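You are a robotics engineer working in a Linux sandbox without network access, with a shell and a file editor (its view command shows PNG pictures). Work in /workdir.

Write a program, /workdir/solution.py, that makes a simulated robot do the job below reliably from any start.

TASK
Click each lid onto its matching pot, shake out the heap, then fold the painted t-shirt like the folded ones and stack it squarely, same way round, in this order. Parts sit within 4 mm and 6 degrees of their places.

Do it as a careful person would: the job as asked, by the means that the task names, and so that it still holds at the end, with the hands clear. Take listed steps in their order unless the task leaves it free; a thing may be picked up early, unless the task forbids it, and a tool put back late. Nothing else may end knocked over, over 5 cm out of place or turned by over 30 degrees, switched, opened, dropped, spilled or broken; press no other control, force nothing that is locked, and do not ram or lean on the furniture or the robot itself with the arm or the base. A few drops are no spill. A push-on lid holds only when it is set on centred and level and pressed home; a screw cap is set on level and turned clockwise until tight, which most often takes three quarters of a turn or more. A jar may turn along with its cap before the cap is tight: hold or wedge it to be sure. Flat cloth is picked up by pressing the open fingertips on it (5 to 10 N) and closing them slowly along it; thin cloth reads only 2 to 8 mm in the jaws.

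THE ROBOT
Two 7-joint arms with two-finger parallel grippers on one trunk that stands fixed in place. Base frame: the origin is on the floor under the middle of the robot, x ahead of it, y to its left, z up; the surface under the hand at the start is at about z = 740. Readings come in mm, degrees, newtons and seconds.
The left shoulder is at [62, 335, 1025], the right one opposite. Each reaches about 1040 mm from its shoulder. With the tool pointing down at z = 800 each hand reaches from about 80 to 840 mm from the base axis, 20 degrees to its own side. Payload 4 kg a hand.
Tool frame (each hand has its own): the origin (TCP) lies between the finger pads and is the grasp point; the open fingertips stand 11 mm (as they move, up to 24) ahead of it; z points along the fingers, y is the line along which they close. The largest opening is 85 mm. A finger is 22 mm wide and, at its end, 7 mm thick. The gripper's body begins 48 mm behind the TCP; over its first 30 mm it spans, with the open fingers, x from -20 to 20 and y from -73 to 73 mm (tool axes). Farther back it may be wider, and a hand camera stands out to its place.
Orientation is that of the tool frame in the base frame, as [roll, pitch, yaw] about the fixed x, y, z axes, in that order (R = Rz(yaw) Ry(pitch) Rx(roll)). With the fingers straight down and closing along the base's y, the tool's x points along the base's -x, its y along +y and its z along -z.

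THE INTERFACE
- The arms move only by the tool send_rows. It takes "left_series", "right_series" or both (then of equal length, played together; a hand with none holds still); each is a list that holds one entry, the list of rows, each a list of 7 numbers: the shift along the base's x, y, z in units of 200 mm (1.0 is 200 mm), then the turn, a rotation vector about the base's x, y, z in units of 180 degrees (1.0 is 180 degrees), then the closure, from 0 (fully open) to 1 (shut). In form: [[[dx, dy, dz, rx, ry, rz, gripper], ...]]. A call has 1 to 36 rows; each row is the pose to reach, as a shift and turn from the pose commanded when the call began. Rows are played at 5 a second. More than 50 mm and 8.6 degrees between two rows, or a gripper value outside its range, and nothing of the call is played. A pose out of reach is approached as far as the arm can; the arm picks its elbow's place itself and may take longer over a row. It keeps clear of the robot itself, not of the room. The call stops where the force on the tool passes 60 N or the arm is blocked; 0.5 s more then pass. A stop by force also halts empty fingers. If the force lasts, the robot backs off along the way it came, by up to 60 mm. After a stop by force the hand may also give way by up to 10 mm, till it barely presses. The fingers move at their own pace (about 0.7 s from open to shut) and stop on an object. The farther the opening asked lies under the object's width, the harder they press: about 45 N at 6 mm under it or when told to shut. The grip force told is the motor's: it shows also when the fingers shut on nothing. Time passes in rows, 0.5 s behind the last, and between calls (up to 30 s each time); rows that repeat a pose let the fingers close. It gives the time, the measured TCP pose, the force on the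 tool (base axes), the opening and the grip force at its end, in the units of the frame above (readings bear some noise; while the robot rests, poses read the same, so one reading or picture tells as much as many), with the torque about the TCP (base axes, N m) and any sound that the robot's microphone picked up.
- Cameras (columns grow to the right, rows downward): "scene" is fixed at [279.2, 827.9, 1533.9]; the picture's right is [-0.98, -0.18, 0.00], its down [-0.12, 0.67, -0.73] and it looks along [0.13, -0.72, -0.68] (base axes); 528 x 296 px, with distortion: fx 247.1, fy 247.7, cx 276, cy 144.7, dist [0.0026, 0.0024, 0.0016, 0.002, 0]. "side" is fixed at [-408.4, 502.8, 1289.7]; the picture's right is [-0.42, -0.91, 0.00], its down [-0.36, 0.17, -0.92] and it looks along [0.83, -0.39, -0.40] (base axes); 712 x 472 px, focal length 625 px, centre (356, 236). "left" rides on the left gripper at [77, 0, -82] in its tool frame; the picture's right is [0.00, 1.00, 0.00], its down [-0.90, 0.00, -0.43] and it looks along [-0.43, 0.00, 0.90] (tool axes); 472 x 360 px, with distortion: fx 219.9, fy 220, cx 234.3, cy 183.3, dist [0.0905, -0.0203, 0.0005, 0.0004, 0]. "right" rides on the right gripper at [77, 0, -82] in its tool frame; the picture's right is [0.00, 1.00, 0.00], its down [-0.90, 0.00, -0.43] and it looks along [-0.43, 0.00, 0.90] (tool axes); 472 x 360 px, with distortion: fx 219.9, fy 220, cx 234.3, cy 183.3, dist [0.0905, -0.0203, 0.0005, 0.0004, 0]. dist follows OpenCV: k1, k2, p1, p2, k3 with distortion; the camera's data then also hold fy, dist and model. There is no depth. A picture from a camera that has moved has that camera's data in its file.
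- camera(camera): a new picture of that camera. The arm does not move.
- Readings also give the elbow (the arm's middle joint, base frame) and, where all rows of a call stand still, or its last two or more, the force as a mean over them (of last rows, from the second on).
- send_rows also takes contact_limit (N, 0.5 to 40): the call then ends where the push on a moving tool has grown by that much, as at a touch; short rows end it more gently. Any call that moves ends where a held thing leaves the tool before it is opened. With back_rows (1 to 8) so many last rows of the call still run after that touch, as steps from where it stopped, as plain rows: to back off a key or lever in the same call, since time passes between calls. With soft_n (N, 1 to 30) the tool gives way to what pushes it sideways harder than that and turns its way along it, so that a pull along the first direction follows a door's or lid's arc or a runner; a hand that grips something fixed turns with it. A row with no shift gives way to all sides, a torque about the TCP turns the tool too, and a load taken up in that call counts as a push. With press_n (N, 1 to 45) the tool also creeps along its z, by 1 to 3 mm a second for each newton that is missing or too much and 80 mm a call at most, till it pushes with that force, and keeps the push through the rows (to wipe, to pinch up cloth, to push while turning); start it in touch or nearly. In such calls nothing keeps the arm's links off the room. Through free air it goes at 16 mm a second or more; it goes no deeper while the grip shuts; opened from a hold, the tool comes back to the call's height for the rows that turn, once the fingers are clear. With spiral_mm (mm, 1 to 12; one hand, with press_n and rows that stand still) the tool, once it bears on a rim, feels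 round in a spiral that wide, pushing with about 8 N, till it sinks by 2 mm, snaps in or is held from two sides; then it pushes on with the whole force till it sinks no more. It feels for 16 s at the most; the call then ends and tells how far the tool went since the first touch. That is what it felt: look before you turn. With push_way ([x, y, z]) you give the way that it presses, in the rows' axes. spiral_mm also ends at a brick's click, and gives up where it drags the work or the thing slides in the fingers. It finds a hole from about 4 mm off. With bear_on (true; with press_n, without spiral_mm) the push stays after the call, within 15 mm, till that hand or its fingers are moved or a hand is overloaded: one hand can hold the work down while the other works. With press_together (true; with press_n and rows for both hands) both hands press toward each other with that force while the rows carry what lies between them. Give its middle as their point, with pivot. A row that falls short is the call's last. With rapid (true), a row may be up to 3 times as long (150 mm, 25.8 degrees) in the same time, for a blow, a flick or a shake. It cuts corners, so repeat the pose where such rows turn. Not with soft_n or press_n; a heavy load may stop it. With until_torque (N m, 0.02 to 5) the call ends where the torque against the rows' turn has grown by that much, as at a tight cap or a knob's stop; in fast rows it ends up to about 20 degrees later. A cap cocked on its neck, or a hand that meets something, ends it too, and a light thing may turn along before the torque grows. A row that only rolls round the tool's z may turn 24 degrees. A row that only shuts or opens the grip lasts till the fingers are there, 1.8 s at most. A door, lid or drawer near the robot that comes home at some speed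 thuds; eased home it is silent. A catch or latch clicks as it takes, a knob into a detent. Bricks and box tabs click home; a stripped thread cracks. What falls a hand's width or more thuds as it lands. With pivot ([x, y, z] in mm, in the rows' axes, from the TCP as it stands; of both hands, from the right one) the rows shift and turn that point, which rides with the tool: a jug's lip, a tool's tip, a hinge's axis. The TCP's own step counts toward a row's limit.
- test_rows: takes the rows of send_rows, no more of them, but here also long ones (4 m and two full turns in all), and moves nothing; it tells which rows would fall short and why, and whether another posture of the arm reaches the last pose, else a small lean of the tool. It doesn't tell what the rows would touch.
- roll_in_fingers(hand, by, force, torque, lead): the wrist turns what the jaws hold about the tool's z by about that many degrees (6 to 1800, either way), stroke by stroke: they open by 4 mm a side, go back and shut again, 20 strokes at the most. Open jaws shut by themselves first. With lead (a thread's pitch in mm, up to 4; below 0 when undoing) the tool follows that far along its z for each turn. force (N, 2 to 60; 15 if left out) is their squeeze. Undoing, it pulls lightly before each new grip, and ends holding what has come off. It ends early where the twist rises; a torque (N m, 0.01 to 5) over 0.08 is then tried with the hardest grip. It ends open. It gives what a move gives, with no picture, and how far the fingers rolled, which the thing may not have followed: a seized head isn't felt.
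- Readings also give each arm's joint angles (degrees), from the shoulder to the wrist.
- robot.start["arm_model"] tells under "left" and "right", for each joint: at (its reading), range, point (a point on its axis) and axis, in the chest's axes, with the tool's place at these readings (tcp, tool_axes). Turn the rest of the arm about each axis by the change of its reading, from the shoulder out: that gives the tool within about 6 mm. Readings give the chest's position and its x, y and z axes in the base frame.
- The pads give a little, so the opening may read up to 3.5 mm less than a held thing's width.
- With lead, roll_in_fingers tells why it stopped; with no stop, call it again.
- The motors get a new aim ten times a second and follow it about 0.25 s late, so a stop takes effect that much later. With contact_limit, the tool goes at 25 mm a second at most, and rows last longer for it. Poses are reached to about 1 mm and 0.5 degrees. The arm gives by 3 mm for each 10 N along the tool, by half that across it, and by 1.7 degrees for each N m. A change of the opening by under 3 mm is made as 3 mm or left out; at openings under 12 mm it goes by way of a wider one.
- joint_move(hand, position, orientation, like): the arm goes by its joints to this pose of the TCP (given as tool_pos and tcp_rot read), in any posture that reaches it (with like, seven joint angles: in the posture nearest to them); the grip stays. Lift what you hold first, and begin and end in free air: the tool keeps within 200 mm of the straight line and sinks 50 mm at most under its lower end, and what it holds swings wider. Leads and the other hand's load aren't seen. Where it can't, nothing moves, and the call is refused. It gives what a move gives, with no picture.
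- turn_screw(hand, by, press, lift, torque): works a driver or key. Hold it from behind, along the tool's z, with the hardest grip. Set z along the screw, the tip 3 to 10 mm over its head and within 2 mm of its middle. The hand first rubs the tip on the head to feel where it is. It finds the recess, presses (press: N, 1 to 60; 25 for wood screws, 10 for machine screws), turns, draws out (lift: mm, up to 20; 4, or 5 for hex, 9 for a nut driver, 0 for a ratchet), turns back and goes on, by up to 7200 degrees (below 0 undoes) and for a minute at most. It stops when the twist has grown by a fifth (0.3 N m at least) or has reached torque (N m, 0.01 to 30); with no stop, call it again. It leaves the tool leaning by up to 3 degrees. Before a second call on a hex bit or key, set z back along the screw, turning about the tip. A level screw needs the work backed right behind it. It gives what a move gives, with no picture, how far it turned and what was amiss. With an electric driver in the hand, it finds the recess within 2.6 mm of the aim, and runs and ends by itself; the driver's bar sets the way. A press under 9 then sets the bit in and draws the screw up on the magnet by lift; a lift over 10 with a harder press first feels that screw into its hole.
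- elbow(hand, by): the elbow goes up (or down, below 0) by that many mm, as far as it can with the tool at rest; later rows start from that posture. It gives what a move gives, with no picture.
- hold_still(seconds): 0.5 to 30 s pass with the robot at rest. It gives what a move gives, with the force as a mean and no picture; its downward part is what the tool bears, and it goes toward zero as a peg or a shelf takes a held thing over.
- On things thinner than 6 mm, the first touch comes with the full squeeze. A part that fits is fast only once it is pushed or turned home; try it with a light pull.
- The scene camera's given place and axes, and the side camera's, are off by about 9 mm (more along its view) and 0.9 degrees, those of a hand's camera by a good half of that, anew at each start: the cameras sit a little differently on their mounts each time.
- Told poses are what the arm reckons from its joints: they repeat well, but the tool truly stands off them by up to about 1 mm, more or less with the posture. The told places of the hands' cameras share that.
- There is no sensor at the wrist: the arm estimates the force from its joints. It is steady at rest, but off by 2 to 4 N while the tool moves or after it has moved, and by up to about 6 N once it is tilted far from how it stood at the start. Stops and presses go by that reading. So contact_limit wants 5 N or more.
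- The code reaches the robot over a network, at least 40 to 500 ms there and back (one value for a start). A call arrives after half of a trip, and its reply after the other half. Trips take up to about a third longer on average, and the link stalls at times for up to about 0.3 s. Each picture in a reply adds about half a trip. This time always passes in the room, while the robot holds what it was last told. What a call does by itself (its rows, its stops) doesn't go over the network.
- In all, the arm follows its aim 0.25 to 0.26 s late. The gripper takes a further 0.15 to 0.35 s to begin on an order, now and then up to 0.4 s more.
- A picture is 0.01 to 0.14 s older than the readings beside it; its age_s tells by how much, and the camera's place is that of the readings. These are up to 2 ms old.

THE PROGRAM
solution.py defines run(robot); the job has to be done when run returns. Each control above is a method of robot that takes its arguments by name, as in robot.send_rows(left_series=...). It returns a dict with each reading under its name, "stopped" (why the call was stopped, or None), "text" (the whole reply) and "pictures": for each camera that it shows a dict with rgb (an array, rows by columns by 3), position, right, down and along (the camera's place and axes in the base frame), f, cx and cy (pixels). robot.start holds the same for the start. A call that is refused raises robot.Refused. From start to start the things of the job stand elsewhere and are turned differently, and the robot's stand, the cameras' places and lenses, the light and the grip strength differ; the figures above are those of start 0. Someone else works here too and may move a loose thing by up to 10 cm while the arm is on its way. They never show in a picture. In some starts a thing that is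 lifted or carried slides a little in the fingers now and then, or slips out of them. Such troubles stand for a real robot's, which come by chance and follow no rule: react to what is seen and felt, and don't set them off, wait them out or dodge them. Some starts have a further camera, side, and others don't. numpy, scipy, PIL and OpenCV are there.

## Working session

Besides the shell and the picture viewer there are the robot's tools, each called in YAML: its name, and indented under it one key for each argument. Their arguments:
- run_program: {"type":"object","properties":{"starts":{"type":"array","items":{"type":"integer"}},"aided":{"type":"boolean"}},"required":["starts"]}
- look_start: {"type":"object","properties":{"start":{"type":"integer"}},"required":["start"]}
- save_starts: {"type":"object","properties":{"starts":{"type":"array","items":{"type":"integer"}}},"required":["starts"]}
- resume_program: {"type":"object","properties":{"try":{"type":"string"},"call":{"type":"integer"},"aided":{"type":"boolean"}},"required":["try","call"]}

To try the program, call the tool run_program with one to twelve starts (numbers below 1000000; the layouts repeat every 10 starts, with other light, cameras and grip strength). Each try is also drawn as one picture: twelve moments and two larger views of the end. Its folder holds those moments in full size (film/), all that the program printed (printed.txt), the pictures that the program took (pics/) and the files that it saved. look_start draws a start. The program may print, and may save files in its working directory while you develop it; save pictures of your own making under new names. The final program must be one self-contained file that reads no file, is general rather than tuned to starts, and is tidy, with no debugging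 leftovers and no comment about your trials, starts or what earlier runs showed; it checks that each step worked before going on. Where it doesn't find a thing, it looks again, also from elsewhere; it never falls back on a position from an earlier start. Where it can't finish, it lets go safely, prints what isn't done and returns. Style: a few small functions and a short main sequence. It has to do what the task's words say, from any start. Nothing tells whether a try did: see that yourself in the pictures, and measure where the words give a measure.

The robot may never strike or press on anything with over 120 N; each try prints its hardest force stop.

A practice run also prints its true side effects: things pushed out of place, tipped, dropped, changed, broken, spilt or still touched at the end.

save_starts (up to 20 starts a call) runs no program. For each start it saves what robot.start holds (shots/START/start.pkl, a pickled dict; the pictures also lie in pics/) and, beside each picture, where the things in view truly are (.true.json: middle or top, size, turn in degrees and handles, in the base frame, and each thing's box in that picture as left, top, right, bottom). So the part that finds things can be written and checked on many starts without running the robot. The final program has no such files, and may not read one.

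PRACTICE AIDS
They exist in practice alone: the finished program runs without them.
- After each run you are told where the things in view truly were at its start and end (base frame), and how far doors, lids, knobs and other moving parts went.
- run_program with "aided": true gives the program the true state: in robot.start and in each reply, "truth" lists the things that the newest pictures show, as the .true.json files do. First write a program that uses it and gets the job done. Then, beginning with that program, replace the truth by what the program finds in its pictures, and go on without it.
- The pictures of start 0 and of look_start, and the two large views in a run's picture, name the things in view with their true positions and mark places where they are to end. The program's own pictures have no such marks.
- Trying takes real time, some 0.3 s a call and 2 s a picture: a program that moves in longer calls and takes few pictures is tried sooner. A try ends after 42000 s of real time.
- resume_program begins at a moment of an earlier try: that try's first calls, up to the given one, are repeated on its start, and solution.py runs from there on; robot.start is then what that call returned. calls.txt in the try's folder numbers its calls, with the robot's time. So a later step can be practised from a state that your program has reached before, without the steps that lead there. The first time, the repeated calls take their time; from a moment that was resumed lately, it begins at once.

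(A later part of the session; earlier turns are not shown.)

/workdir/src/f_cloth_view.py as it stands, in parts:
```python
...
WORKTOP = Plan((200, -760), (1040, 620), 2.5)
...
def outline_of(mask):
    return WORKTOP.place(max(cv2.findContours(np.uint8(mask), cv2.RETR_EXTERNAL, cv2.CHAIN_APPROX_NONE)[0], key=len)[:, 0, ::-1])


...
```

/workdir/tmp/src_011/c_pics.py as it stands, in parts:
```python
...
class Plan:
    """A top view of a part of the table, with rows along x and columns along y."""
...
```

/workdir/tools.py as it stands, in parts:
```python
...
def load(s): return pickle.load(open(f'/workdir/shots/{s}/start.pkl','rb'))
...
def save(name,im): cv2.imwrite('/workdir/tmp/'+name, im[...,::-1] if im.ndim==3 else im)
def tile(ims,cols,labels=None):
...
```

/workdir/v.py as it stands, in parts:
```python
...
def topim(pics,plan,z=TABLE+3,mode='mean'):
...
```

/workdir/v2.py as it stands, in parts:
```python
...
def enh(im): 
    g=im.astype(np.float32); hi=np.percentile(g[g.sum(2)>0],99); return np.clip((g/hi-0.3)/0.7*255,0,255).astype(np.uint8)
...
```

```bash
cd /workdir; cat > v3.py <<'EOF'
# usage: v3.py RUN start:idx,... -> top views with outline and marks
import sys
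from v import *
from v2 import enh
ims=[];lab=[]
P=Plan((330,-680),(940,400),float(sys.argv[3]) if len(sys.argv)>3 else 3.0)
for it in sys.argv[2].split(','):
    s,r=it.split(':'); V=pickle.load(open(f'runs/{sys.argv[1]}_start{s}/views.pkl','rb')); a,b=(r.split('-')*2)[:2]
    for i in range(int(a),min(int(b)+1,len(V))):
        v=V[i]; im=enh(topim(v['pics'][-1:] if len(v['marks'])==1 else v['pics'],P,mode='near')); sh=np.unpackbits(v['shirt'])[:WORKTOP.xy[...,0].size].reshape(WORKTOP.xy.shape[:2])
        for m in outline_of(sh)[::3]:
            q=((m-P.low)/P.step).round().astype(int); cv2.circle(im,(int(q[1]),int(q[0])),0,(0,0,255),-1)
        for m in v['marks']:
            q=((m-P.low)/P.step).round().astype(int); cv2.circle(im,(int(q[1]),int(q[0])),3,(255,0,0),-1)
        ims.append(im[::-1,::-1]); lab.append(f'{s}:{i}')
save('a.png',tile(ims,int(sys.argv[4]) if len(sys.argv)>4 else 4,lab))
EOF
python v3.py 012 30:0-9,35:0-3,36:0-12,37:0-1,38:0-12,32:0-5,39:0-4 3.6 5
```

```text
(no output)
```

View /workdir/tmp/a.png

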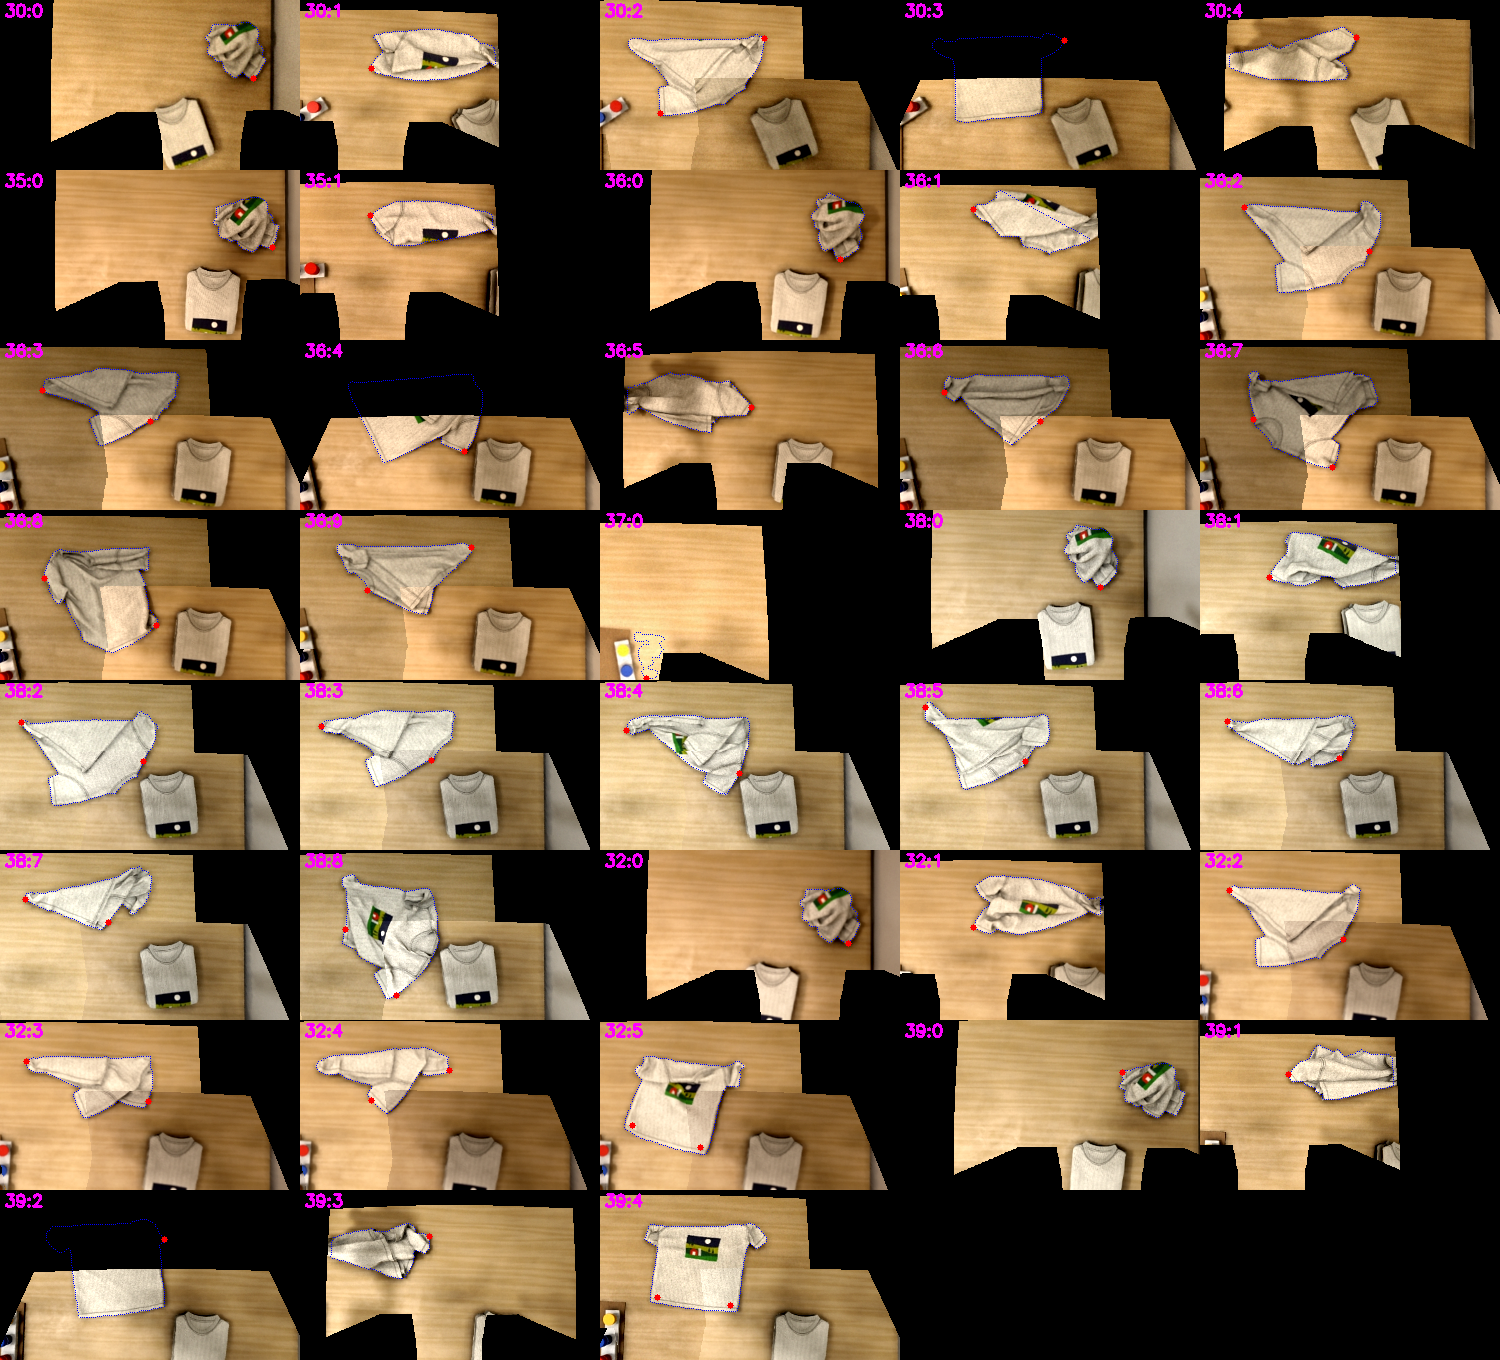

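```bash
cd /workdir; ls; wc -l src/*.py; cat src/a_head.py src/b_arms.py src/c_pics.py
```

```text
base.py
dbg.py
dry.py
dry_cloth.py
dry_lids.py
e1.py
e2.py
fake.py
kin.py
m_all.py
m_lids.py
m_spread.py
m_x.py
mk.sh
pics
runs
shots
show.py
sn.py
solution.py
src
start0
t1.py
t2.py
t3.py
t4.py
tmp
tools.py
v.py
v2.py
v3.py
  120 src/a_head.py
   93 src/b_arms.py
   82 src/c_pics.py
  114 src/d_discs.py
  191 src/e_lids.py
  116 src/f_cloth_view.py
   89 src/g_cloth_moves.py
  189 src/h_spread.py
   90 src/i_fold.py
   29 src/y_debug.py
 1113 total
"""Cap the paint pots, shake out the t-shirt, fold it and stack it on the pile.

Lengths are in mm and angles in degrees, in the base frame. A hand's pose is the array
[x, y, z, yaw, lean_x, lean_y, gap]: the tool points down, is turned by yaw (at 0 its
camera is on the far side and it closes along y), then leans to point toward (lean_x, lean_y).
"""
import cv2
import numpy as np
from scipy import ndimage
from scipy.optimize import least_squares
from scipy.spatial.transform import Rotation

TABLE = 740.0
LEFT, RIGHT = HANDS = ("left", "right")
SHOULDER = {LEFT: np.array([62.0, 335.0, 1025.0]), RIGHT: np.array([62.0, -335.0, 1025.0])}
UPPER_ARM, FOREARM, WRIST_BACK, WRIST_RANGE, WRIST_BEND = 421.0, 314.0, 310.0, (256.0, 700.0), 106.0
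CAMERA_IN_TOOL = np.array([77.0, 0.0, -82.0])
OPEN = 85.0


class Trouble(Exception):
    """A step did not work."""


# ---------------------------------------------------------------- geometry

def unit(v):
    return np.asarray(v, float) / max(np.linalg.norm(v), 1e-9)


def heading(degrees):
    return np.array([np.cos(np.radians(degrees)), np.sin(np.radians(degrees))])


def bearing(v):
    return np.degrees(np.arctan2(v[1], v[0]))


def turned(points, degrees):
    c, s = heading(degrees)
    return np.asarray(points, float) @ np.array([[c, s], [-s, c]])


def nearest_turn(degrees, wanted, period=360):
    return wanted + (degrees - wanted + period / 2) % period - period / 2


def tilt(lean):
    return Rotation.from_rotvec([lean[1], -lean[0], 0], degrees=True)


def attitude(yaw, lean):
    return tilt(lean) * Rotation.from_euler("xz", [180, yaw], degrees=True)


def pose(place, yaw=0.0, lean=(0, 0), gap=OPEN):
    return np.array([*place, yaw, *lean, gap], float)


def pose_of(place, rotation, gap):
    way = rotation.apply([0, 0, 1.0])
    lean = unit(way[:2]) * np.degrees(np.arccos(np.clip(-way[2], -1, 1)))
    return pose(place, bearing((tilt(lean).inv() * rotation).apply([1.0, 0, 0])), lean, gap)


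def but(old, by=(0, 0, 0), **changes):
    """A pose like `old`, shifted and with the named entries replaced."""
    entries = dict(x=0, y=1, z=2, xy=slice(0, 2), yaw=3, lean=slice(4, 6), gap=6)
    new = old.copy()
    for name, value in changes.items():
        new[entries[name]] = value
    new[:3] += by
    return new


def pointing(lean):
    down, level = heading(np.hypot(*lean))
    return np.r_[level * unit(lean), -down]


def tip_ahead(gap):
    """How far the fingertips stand ahead of the TCP at this opening."""
    return np.sqrt(57 ** 2 - (gap / 2 - 5) ** 2) - 32.6


def overreach(hand, place, lean):
    """By how much the wrist would be too far out or too bent (above 0), or too near the shoulder (below 0)."""
    way = pointing(lean)
    wrist = place - WRIST_BACK * way - SHOULDER[hand]
    reach = np.linalg.norm(wrist)
    droop = np.arccos(np.clip((reach ** 2 + FOREARM ** 2 - UPPER_ARM ** 2) / (2 * reach * FOREARM), -1, 1))
    slope = np.arcsin(wrist[2] / reach) - droop
    bend = np.degrees(np.arccos(np.clip(way @ np.r_[np.cos(slope) * unit(wrist[:2]), np.sin(slope)], -1, 1)))
    return reach - np.clip(reach, *WRIST_RANGE) + 4 * max(0, bend - WRIST_BEND)


def reachable_lean(hand, place, lean=(0, 0)):
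    """The lean nearest to the wanted one that keeps the wrist within easy reach."""
    lean, outward = np.array(lean, float), unit((place - SHOULDER[hand])[:2])
    for _ in range(60):
        excess = overreach(hand, place, lean)
        if abs(excess) < 1 or np.hypot(*lean) > 90:
            break
        lean += outward * np.clip(excess / 8, -5, 5)
    return lean


def reachable(hand, goal):
    return but(goal, lean=reachable_lean(hand, goal[:3], goal[4:6]))


def view_of(hand, target, distance, yaw=0.0, lean=(0, 0)):
    """A pose that shows the target in the part of the picture that the fingers leave free."""
    for _ in range(3):
        turn = attitude(yaw, lean)
        place = target - turn.apply(distance * np.array([-0.18, 0, 0.983]) + CAMERA_IN_TOOL)
        lean = reachable_lean(hand, place, lean)
    return pose(place, yaw, lean)


# ---------------------------------------------------------------- the arms

class Arms:
    """Moves the hands through poses and takes their pictures."""

    def __init__(self, robot):
        self.robot, self.readings = robot, robot.start
        self.grip = {hand: OPEN if self.gap(hand) > 80 else 0.0 for hand in HANDS}
        self.heard = []
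        self.mounts = {hand: np.zeros(6) for hand in HANDS}

    def gap(self, hand):
        return self.readings[hand + "_finger_gap"]

    def rotation(self, hand):
        return Rotation.from_euler("xyz", self.readings[hand + "_tcp_rot"], degrees=True)

    def at(self, hand):
        return pose_of(self.readings[hand + "_tool_pos"], self.rotation(hand), self.grip[hand])

    def play(self, rows, **options):
        """Send poses as rows, 36 to a call; returns why the robot stopped, or None."""
        for first in range(0, len(next(iter(rows.values()))), 36):
            series = {}
            for hand, poses in rows.items():
                place, undo, poses = self.at(hand)[:3], self.rotation(hand).inv(), poses[first:first + 36]
                series[hand + "_series"] = [[np.r_[(p[:3] - place) / 200, (attitude(p[3], p[4:6]) * undo).as_rotvec() / np.pi,
                                                   1 - p[6] / OPEN].tolist() for p in poses]]
                self.grip[hand] = poses[-1][6]
            self.readings = self.robot.send_rows(**series, **options)
            self.heard += [line for line in self.readings["text"].splitlines() if line.startswith("heard")]
            if self.readings["stopped"]:
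                return self.readings["stopped"]

    def move(self, ways, step=45, **options):
        """Lead each hand through its poses, the hands in step, by at most `step` mm a row."""
        ways = {hand: [self.at(hand)] + [reachable(hand, p) for p in np.atleast_2d(way)] for hand, way in ways.items()}
        legs, rapid = max(map(len, ways.values())) - 1, bool(np.max(step) > 45)
        rows = {hand: [] for hand in ways}
        for leg, pace in enumerate(np.broadcast_to(step, legs)):
            ends = {hand: (way[min(leg, len(way) - 1)], way[min(leg + 1, len(way) - 1)]) for hand, way in ways.items()}
            count = max(max(np.linalg.norm((b - a)[:3]) / pace, np.linalg.norm((b - a)[3:6]) / (16 if rapid else 5.5), 1)
                        for a, b in ends.values())
            for hand, (a, b) in ends.items():
                rows[hand] += [reachable(hand, but(p, gap=b[6])) for p in np.linspace(a, b, int(np.ceil(count)) + 1)[1:]]
        stop = self.play(rows, rapid=rapid, **options)
        if not options:
            self.settle({hand: way[-1] for hand, way in ways.items()}, stop)
        return stop

    def settle(self, goals, stop):
        """Make up what a hand that started under load fell short by; anything worse is trouble."""
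        missed = max(np.linalg.norm(self.at(hand)[:3] - goal[:3]) for hand, goal in goals.items())
        if stop or missed > 45:
            raise Trouble(f"a hand did not get where it was sent: {stop or 'out of reach'} {missed} {goals}")
        if missed > 10:
            note("short", missed, goals)
            self.play({hand: [goal] for hand, goal in goals.items()}, rapid=True)

    def raise_elbow(self, hand):
        """Bring an elbow that has swung out back over the line from shoulder to wrist."""
        now = self.at(hand)
        sideways = unit(np.cross([0, 0, 1], now[:3] - WRIST_BACK * pointing(now[4:6]) - SHOULDER[hand]))
        swing = (self.readings[hand + "_elbow"] - SHOULDER[hand]) @ sideways
        note("elbow", hand, round(swing), self.readings[hand + "_elbow"], now.round().tolist(), self.readings[hand + "_joint angles"])
        if abs(swing) > 130 or (hand == RIGHT and swing < -55):
            self.readings = self.robot.elbow(hand=hand, by=200)
            note("raised", self.readings[hand + "_elbow"], self.readings["t"])

    def travel(self, ways, clear=TABLE + 190):
        """Go quickly to a pose, over everything that stands on the table."""
        detours = {}
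        for hand, goal in ways.items():
            self.raise_elbow(hand)
            start = self.at(hand)
            detours[hand] = [but(start, z=max(start[2], clear)), but(goal, z=max(goal[2], clear)), goal]
        self.move(detours, step=90)

    def unwind(self, hand, goal):
        """Go to a pose in the posture that leaves the wrist free to turn both ways."""
        self.readings = self.robot.joint_move(hand=hand, position=goal[:3].tolist(), like=[0, 25, 0, 75, 0, 60, 0],
                                              orientation=attitude(goal[3], goal[4:6]).as_euler("xyz", degrees=True).tolist())

    def picture(self, hand):
        self.robot.hold_still(seconds=0.5)
        picture = self.robot.camera(camera=hand)["pictures"][hand]
        return remounted(dict(picture, hand=hand, gap=self.gap(hand)), self.mounts[hand])

    def look(self, hand, target, distance, yaw=0.0, lean=(0, 0), clear=TABLE + 190):
        self.travel({hand: view_of(hand, target, distance, yaw, lean)}, clear)
        return self.picture(hand)


# ---------------------------------------------------------------- pictures

def remounted(picture, mount):
    """The picture with its camera shifted (mm) and turned (degrees) in its own axes."""
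    axes = np.array([picture["right"], picture["down"], picture["along"]])
    right, down, along = Rotation.from_rotvec(mount[3:], degrees=True).as_matrix().T @ axes
    return dict(picture, position=picture["position"] + mount[:3] @ axes, right=right, down=down, along=along)


def project(picture, points):
    """The pixels of points in the base frame; far off the picture for what it cannot show."""
    offset = points - picture["position"]
    depth = np.maximum(offset @ picture["along"], 1e-3)
    x, y = offset @ picture["right"] / depth, offset @ picture["down"] / depth
    k1, k2, p1, p2, _ = picture["dist"]
    r2 = x * x + y * y
    grow = 1 + k1 * r2 + k2 * r2 * r2
    u = picture["f"] * (x * grow + 2 * p1 * x * y + p2 * (r2 + 2 * x * x)) + picture["cx"]
    v = picture["fy"] * (y * grow + p1 * (r2 + 2 * y * y) + 2 * p2 * x * y) + picture["cy"]
    return np.where((r2 < 2.5)[..., None], np.stack([u, v], -1), -1e4)


def rays_of(picture, pixels):
    """Unit vectors from the camera through these pixels."""
    lens = np.array([[picture["f"], 0, picture["cx"]], [0, picture["fy"], picture["cy"]], [0, 0, 1]])
    flat = cv2.undistortPoints(np.float64(pixels).reshape(-1, 1, 2), lens, np.array(picture["dist"]))[:, 0]
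    rays = flat @ [picture["right"], picture["down"]] + picture["along"]
    return rays / np.linalg.norm(rays, axis=1, keepdims=True)


def sample(image, pixels):
    """The image's values at these pixels, NaN outside it."""
    pixels = pixels.astype(np.float32)
    return cv2.remap(image, pixels[..., 0], pixels[..., 1], cv2.INTER_LINEAR, borderValue=[np.nan] * 3)


def without_fingers(picture, image):
    """The image with NaN where the camera's own gripper may stand in the way."""
    hidden = np.zeros(image.shape[:2], np.uint8)
    for side in (-1, 1):
        slide = (OPEN - picture["gap"]) / 2
        finger = np.array([[13, 39 - slide, tip_ahead(picture["gap"]) + 4], [-16, 39 - slide, tip_ahead(picture["gap"]) + 4],
                           [13, 56 - slide, tip_ahead(picture["gap"]) + 4], [-16, 39 - slide, -25], [16, 66 - slide, -15],
                           [22, 80 - slide / 2, -35], [22, 80, -62], [22, 20, -62], [-16, 20, -50]]) * [1, side, 1]
        offset = finger - CAMERA_IN_TOOL
        depth = offset @ [-0.43, 0, 0.90]
        pixels = np.column_stack([offset[:, 1], offset @ [-0.90, 0, -0.43]]) / depth[:, None]
        pixels = pixels * picture["f"] * 1.04 + [picture["cx"], picture["cy"]]
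        cv2.fillConvexPoly(hidden, cv2.convexHull(pixels.astype(np.int32)), 1)
    hidden[-12:] = 1
    image = image.astype(np.float32)
    image[cv2.dilate(hidden, np.ones((23, 23), np.uint8)) > 0] = np.nan
    return image


class Plan:
    """A top view of a part of the table, with rows along x and columns along y."""

    def __init__(self, low, high, step=2.0):
        self.low, self.step = np.array(low, float), step
        self.xy = np.dstack(np.mgrid[low[0]:high[0]:step, low[1]:high[1]:step])

    def of(self, picture, image, z):
        return sample(image, project(picture, np.dstack([self.xy, np.full(self.xy.shape[:2], z)])))

    def place(self, cells):
        return self.low + self.step * np.asarray(cells, float)

    def best(self, values):
        return self.place(np.unravel_index(np.argmax(values), values.shape))

    def at(self, values, places):
        cells = (np.asarray(places) - self.low) / self.step
        return ndimage.map_coordinates(values, np.moveaxis(cells, -1, 0), order=1, mode="nearest")


def mean_of_views(maps):
    """The mean over the views that show each cell, and the number of these views."""
    count = np.isfinite(maps).sum(0)
    return (np.nansum(maps, 0) / np.maximum(count, 1)).astype(np.float32), count
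```

```bash
cd /workdir; cat src/f_cloth_view.py src/g_cloth_moves.py
```

```text
# ---------------------------------------------------------------- seeing cloth

# Half the outline of the flat shirt: across from its middle line, and down from the collar's top.
NECK, COLLAR, COLLAR_BASE, SHOULDER_POINT = (0, 16), (50, 0), (56, 16), (132, 46)
CUFF_TOP, CUFF_BOTTOM, UNDERARM, HEM_CORNER, HEM = (245, 123), (186, 207), (151, 187), (155, 435), (0, 435)
HEM_PART = [HEM, HEM_CORNER, (153, 330)]
TOP_PART = [NECK, (30, 12), COLLAR, COLLAR_BASE, SHOULDER_POINT, (150, 58)]
WORKTOP = Plan((200, -760), (1040, 620), 2.5)


def disk(mm, plan=WORKTOP):
    return cv2.getStructuringElement(cv2.MORPH_ELLIPSE, (2 * round(mm / plan.step) + 1,) * 2)


def largest(mask):
    labels, count = ndimage.label(mask)
    return labels == 1 + np.argmax(np.bincount(labels.ravel(), minlength=2)[1:])


def depth_in(mask, plan=WORKTOP):
    """For each cell, how far inside the mask it lies (below 0 outside)."""
    mask = np.uint8(mask)
    return plan.step * (cv2.distanceTransform(mask, cv2.DIST_L2, 5) - cv2.distanceTransform(1 - mask, cv2.DIST_L2, 5) + 0.5 - mask)


def tints(picture):
    """How much warmer, and how much greener, than the bare table each pixel is."""
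    logs = np.log(cv2.GaussianBlur(without_fingers(picture, picture["rgb"]), (0, 0), 0.6) + 4)
    warmth, green = logs[..., 0] - logs[..., 2], logs[..., 1] - logs[..., ::2].mean(2)
    table = Plan((330, -480), (980, 480), 10)
    warm_values, green_values = table.of(picture, warmth, TABLE), table.of(picture, green, TABLE)
    wood = warm_values > np.nanpercentile(warm_values, 80) - 0.1
    return warmth - np.median(warm_values[wood]), green - np.median(green_values[wood])


class TopView:
    """What lies on the table, seen from above as if it lay at one height."""

    def __init__(self, pictures, z=TABLE + 3):
        maps = np.array([[WORKTOP.of(picture, tint, z) for tint in tints(picture)] for picture in pictures])
        (warmth, green), (count, _) = mean_of_views(maps)
        self.seen, self.printed = count > 0, green > 0.13
        pale = (warmth < -0.12) | self.printed | (green < -0.15)
        table = np.argwhere(largest(cv2.morphologyEx(np.uint8(self.seen & ~pale), cv2.MORPH_OPEN, disk(10))))
        self.table = cv2.fillConvexPoly(np.zeros(pale.shape, np.uint8), cv2.convexHull(table[:, ::-1].astype(np.int32)), 1)
        pale = cv2.morphologyEx(np.uint8(pale) & cv2.erode(self.table, disk(12)), cv2.MORPH_CLOSE, disk(3))
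        self.things = cv2.morphologyEx(np.uint8(ndimage.binary_fill_holes(pale)), cv2.MORPH_OPEN, disk(5)) > 0


def outline_of(mask):
    return WORKTOP.place(max(cv2.findContours(np.uint8(mask), cv2.RETR_EXTERNAL, cv2.CHAIN_APPROX_NONE)[0], key=len)[:, 0, ::-1])


def both_sides(half):
    """Points every 5 mm along a half outline and its mirror image, and their normals."""
    half = np.array(half, float)
    legs = [np.linspace(a, b, max(2, int(np.linalg.norm(b - a) / 5)), endpoint=False) for a, b in zip(half, half[1:])]
    points = np.vstack(legs)
    normals = np.vstack([[turned(unit(leg[1] - leg[0]), 90)] * len(leg) for leg in legs])
    normals *= np.sign(normals[0] @ (points[0] - [0, 220]))
    return np.vstack([points, points * [-1, 1]]), np.vstack([normals, normals * [-1, 1]])


class Frame:
    """Where a shirt lies: the place of its collar's top and the bearing from hem to collar."""

    def __init__(self, origin, bearing_up):
        self.origin, self.bearing = np.array(origin, float), bearing_up
        self.up, self.across = heading(bearing_up), heading(bearing_up + 90)

    def place(self, points):
        return self.origin + np.asarray(points, float) @ [self.across, -self.up]

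    def local(self, places):
        return (np.asarray(places) - self.origin) @ np.transpose([self.across, -self.up])


def match_outline(mask, half):
    """Lay a part of the shirt's outline on the mask's edge; returns its frame and its mean miss."""
    depth, edge = depth_in(mask), outline_of(mask)
    points, normals = both_sides(half)

    def misses(x):
        frame = Frame(x[:2], x[2])
        inner, outer = (WORKTOP.at(depth, frame.place((points + side * normals) * [x[3], 1])) for side in (-6, 6))
        return np.r_[(inner + outer) / 2, (inner - outer - 12) / 2]

    guesses = []
    for i in range(0, len(edge), 3):
        along = bearing(edge[(i + 22) % len(edge)] - edge[i - 22])
        for up in (along - 90, along + 90):
            guesses.append(np.r_[edge[i] + half[0][1] * heading(up), up, 0.97])
    guesses.sort(key=lambda x: np.minimum(np.abs(misses(x)), 25).mean())
    bounds = [-np.inf] * 3 + [0.86], [np.inf] * 3 + [1.03]
    fit = min((least_squares(misses, x, bounds=bounds, x_scale=[3, 3, 1, 0.02], loss="soft_l1", f_scale=3, ftol=1e-3)
               for x in guesses[:8]), key=lambda f: f.cost)
    return Frame(fit.x[:2], nearest_turn(fit.x[2], 0)), 2 * np.abs(fit.fun).mean()


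def half_widths(mask, frame, side, rows):
    """How far from the middle line the mask reaches on one side, at these distances below the collar."""
    across, down = frame.local(outline_of(mask)).T
    return np.array([(side * across[np.abs(down - row) < 10]).max(initial=0) for row in rows])


def ends_of(mask, frame):
    """How far below the frame's origin the mask begins and ends, near the middle line."""
    across, down = frame.local(outline_of(mask)).T
    down = down[np.abs(across) < 75]
    return down.min(initial=np.inf), down.max(initial=-np.inf)


def area(mask):
    return mask.sum() * WORKTOP.step ** 2


# ---------------------------------------------------------------- handling cloth

SIDE = {LEFT: 1, RIGHT: -1}
OTHER = {LEFT: RIGHT, RIGHT: LEFT}
PINCH_GAP = 36.0
HAND_CORNERS = np.array([[x, side * y, z] for x, y, z in ((100, 45, -85), (0, 62, -40), (0, 48, -250), (-48, 0, -250)) for side in (-1, 1)])


def pinch_pose(hand, place, yaw, slant=0, z=TABLE, gap=PINCH_GAP):
    """Both open fingertips on the cloth, the tool leaning across them by the slant, or as nearly as it reaches."""
    for lean in sorted(range(-48, 49, 2), key=lambda lean: abs(lean - slant)):
        tip = attitude(yaw, lean * heading(yaw)).apply([np.clip(-lean, -9, 9), 0, tip_ahead(gap)])
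        goal = pose([*place, z] - tip, yaw, lean * heading(yaw), gap)
        if abs(overreach(hand, goal[:3], goal[4:6])) < 1:
            return goal


def easy_pinch(hand, place, closing, wall):
    """A pinch that closes along this bearing, as nearly as reach and the wall allow."""
    def cost(goal):
        room = (goal[:3] + attitude(goal[3], goal[4:6]).apply(HAND_CORNERS))[:, 1].min() - wall
        awkward = max(0, abs(goal[3] - bearing(place - SHOULDER[hand][:2])) - 135)
        return (0.5 * abs(nearest_turn(goal[3] + 90 - closing, 0, 180)) + np.hypot(*goal[4:6]) + 0.02 * abs(goal[3] - 15 * SIDE[hand])
                + awkward + 2 * max(0, 20 - room))

    yaws = nearest_turn(closing, 0, 15) + np.arange(-120, 121, 15)
    goals = [pinch_pose(hand, place, yaw, slant) for yaw in yaws for slant in (-24, -12, 0, 12, 24)]
    return min((goal for goal in goals if goal is not None), key=cost, default=None)


def holds_cloth(arms, hand):
    return arms.grip[hand] == 0 and arms.gap(hand) > 1.2


def pinch(arms, goals, force=7):
    """Press the open fingertips on the cloth and close them along it."""
    if any(goal is None for goal in goals.values()):
        raise Trouble("the shirt is out of reach")
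    if list(goals) == [RIGHT] and goals[RIGHT][1] < -300:
        arms.travel({RIGHT: but(goals[RIGHT], y=-150, z=TABLE + 250)})  # turning the hand swings the elbow: do it away from the wall
    arms.travel({hand: but(goal, by=(0, 0, 50)) for hand, goal in goals.items()}, TABLE + 150)
    arms.move({hand: [but(goal, by=(0, 0, 20)), but(goal, by=(0, 0, 8))] for hand, goal in goals.items()}, step=30)
    rows = {hand: [but(arms.at(hand), gap=share * goal[6]) for share in (1, 1, 1, 0.66, 0.33, 0)] for hand, goal in goals.items()}
    arms.play(rows, press_n=force, push_way=[0, 0, -1])
    note("pinch", arms.readings["t"], *[(h, g.round().tolist(), float((arms.at(h) - g)[2].round(1)), arms.gap(h), arms.readings[h + "_force"]) for h, g in goals.items()], arms.readings["stopped"])
    snap(arms)
    if not all(holds_cloth(arms, hand) for hand in goals):
        raise Trouble("the fingers did not catch the cloth")


def let_go(arms, hands, sweep=(0, 0)):
    """Open the fingers, push the pinched ridge over by the sweep and lift clear."""
    opened = {hand: but(arms.at(hand), gap=PINCH_GAP) for hand in hands}
    arms.move({hand: [p, p, but(p, by=(*sweep, 0)), but(p, by=(*sweep, 70))] for hand, p in opened.items()}, step=[45, 45, 12, 45])


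def smooth_out(arms, hands):
    """Open the fingers while they press, which undoes the pinch."""
    rows = {hand: [but(arms.at(hand), gap=share * PINCH_GAP) for share in (0, 0, 0, 0, 0.4, 0.7, 1)] for hand in hands}
    arms.play(rows, press_n=5, push_way=[0, 0, -1])
    note("smoothed", arms.readings["t"], *[(arms.at(h)[2].round(1), arms.gap(h), arms.readings[h + "_force"]) for h in hands])


def shake(arms, hands):
    swings = [(0, 0, 70), (0, 0, -50)] * 2 + [(-60, 0, 0), (50, 0, 0), (-50, 0, 0), (0, 0, 0), (0, 0, 0)]
    stop = arms.play({hand: [reachable(hand, but(arms.at(hand), by=by)) for by in swings] for hand in hands}, rapid=True)
    note("shaken", arms.readings["t"], stop, [arms.gap(h) for h in hands])
    snap(arms)
    if stop or not all(holds_cloth(arms, hand) for hand in hands):
        raise Trouble("the cloth slipped out of the fingers")


def hang(arms, places, height):
    """Lift what the hands hold until it hangs free under these places."""
    turn = 90 - bearing(arms.at(LEFT) - arms.at(RIGHT))
    yaws = {hand: np.clip(arms.at(hand)[3] + turn, -110, 110) if len(places) == 2 else 0 for hand in places}
    arms.move({hand: [but(arms.at(hand), by=(0, 0, 130)), pose([*place, height], yaws[hand], (20, 0), 0)]
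               for hand, place in places.items()}, step=[45, 60])


def lay(arms, ends, way, length, z=TABLE + 35, drag=1.2):
    """Let hanging cloth touch the table and draw it out flat, the hands ending over these places."""
    back = np.r_[-drag * length * heading(way), length]
    low = {hand: pose([*end, z], arms.at(hand)[3], (0, 0), 0) for hand, end in ends.items()}
    arms.move({hand: [but(goal, by=back + [0, 0, 15]), but(goal, by=back), goal] for hand, goal in low.items()}, step=[60, 10, 42])
    note("laid", arms.readings["t"], [arms.gap(h) for h in ends])
    snap(arms)
```

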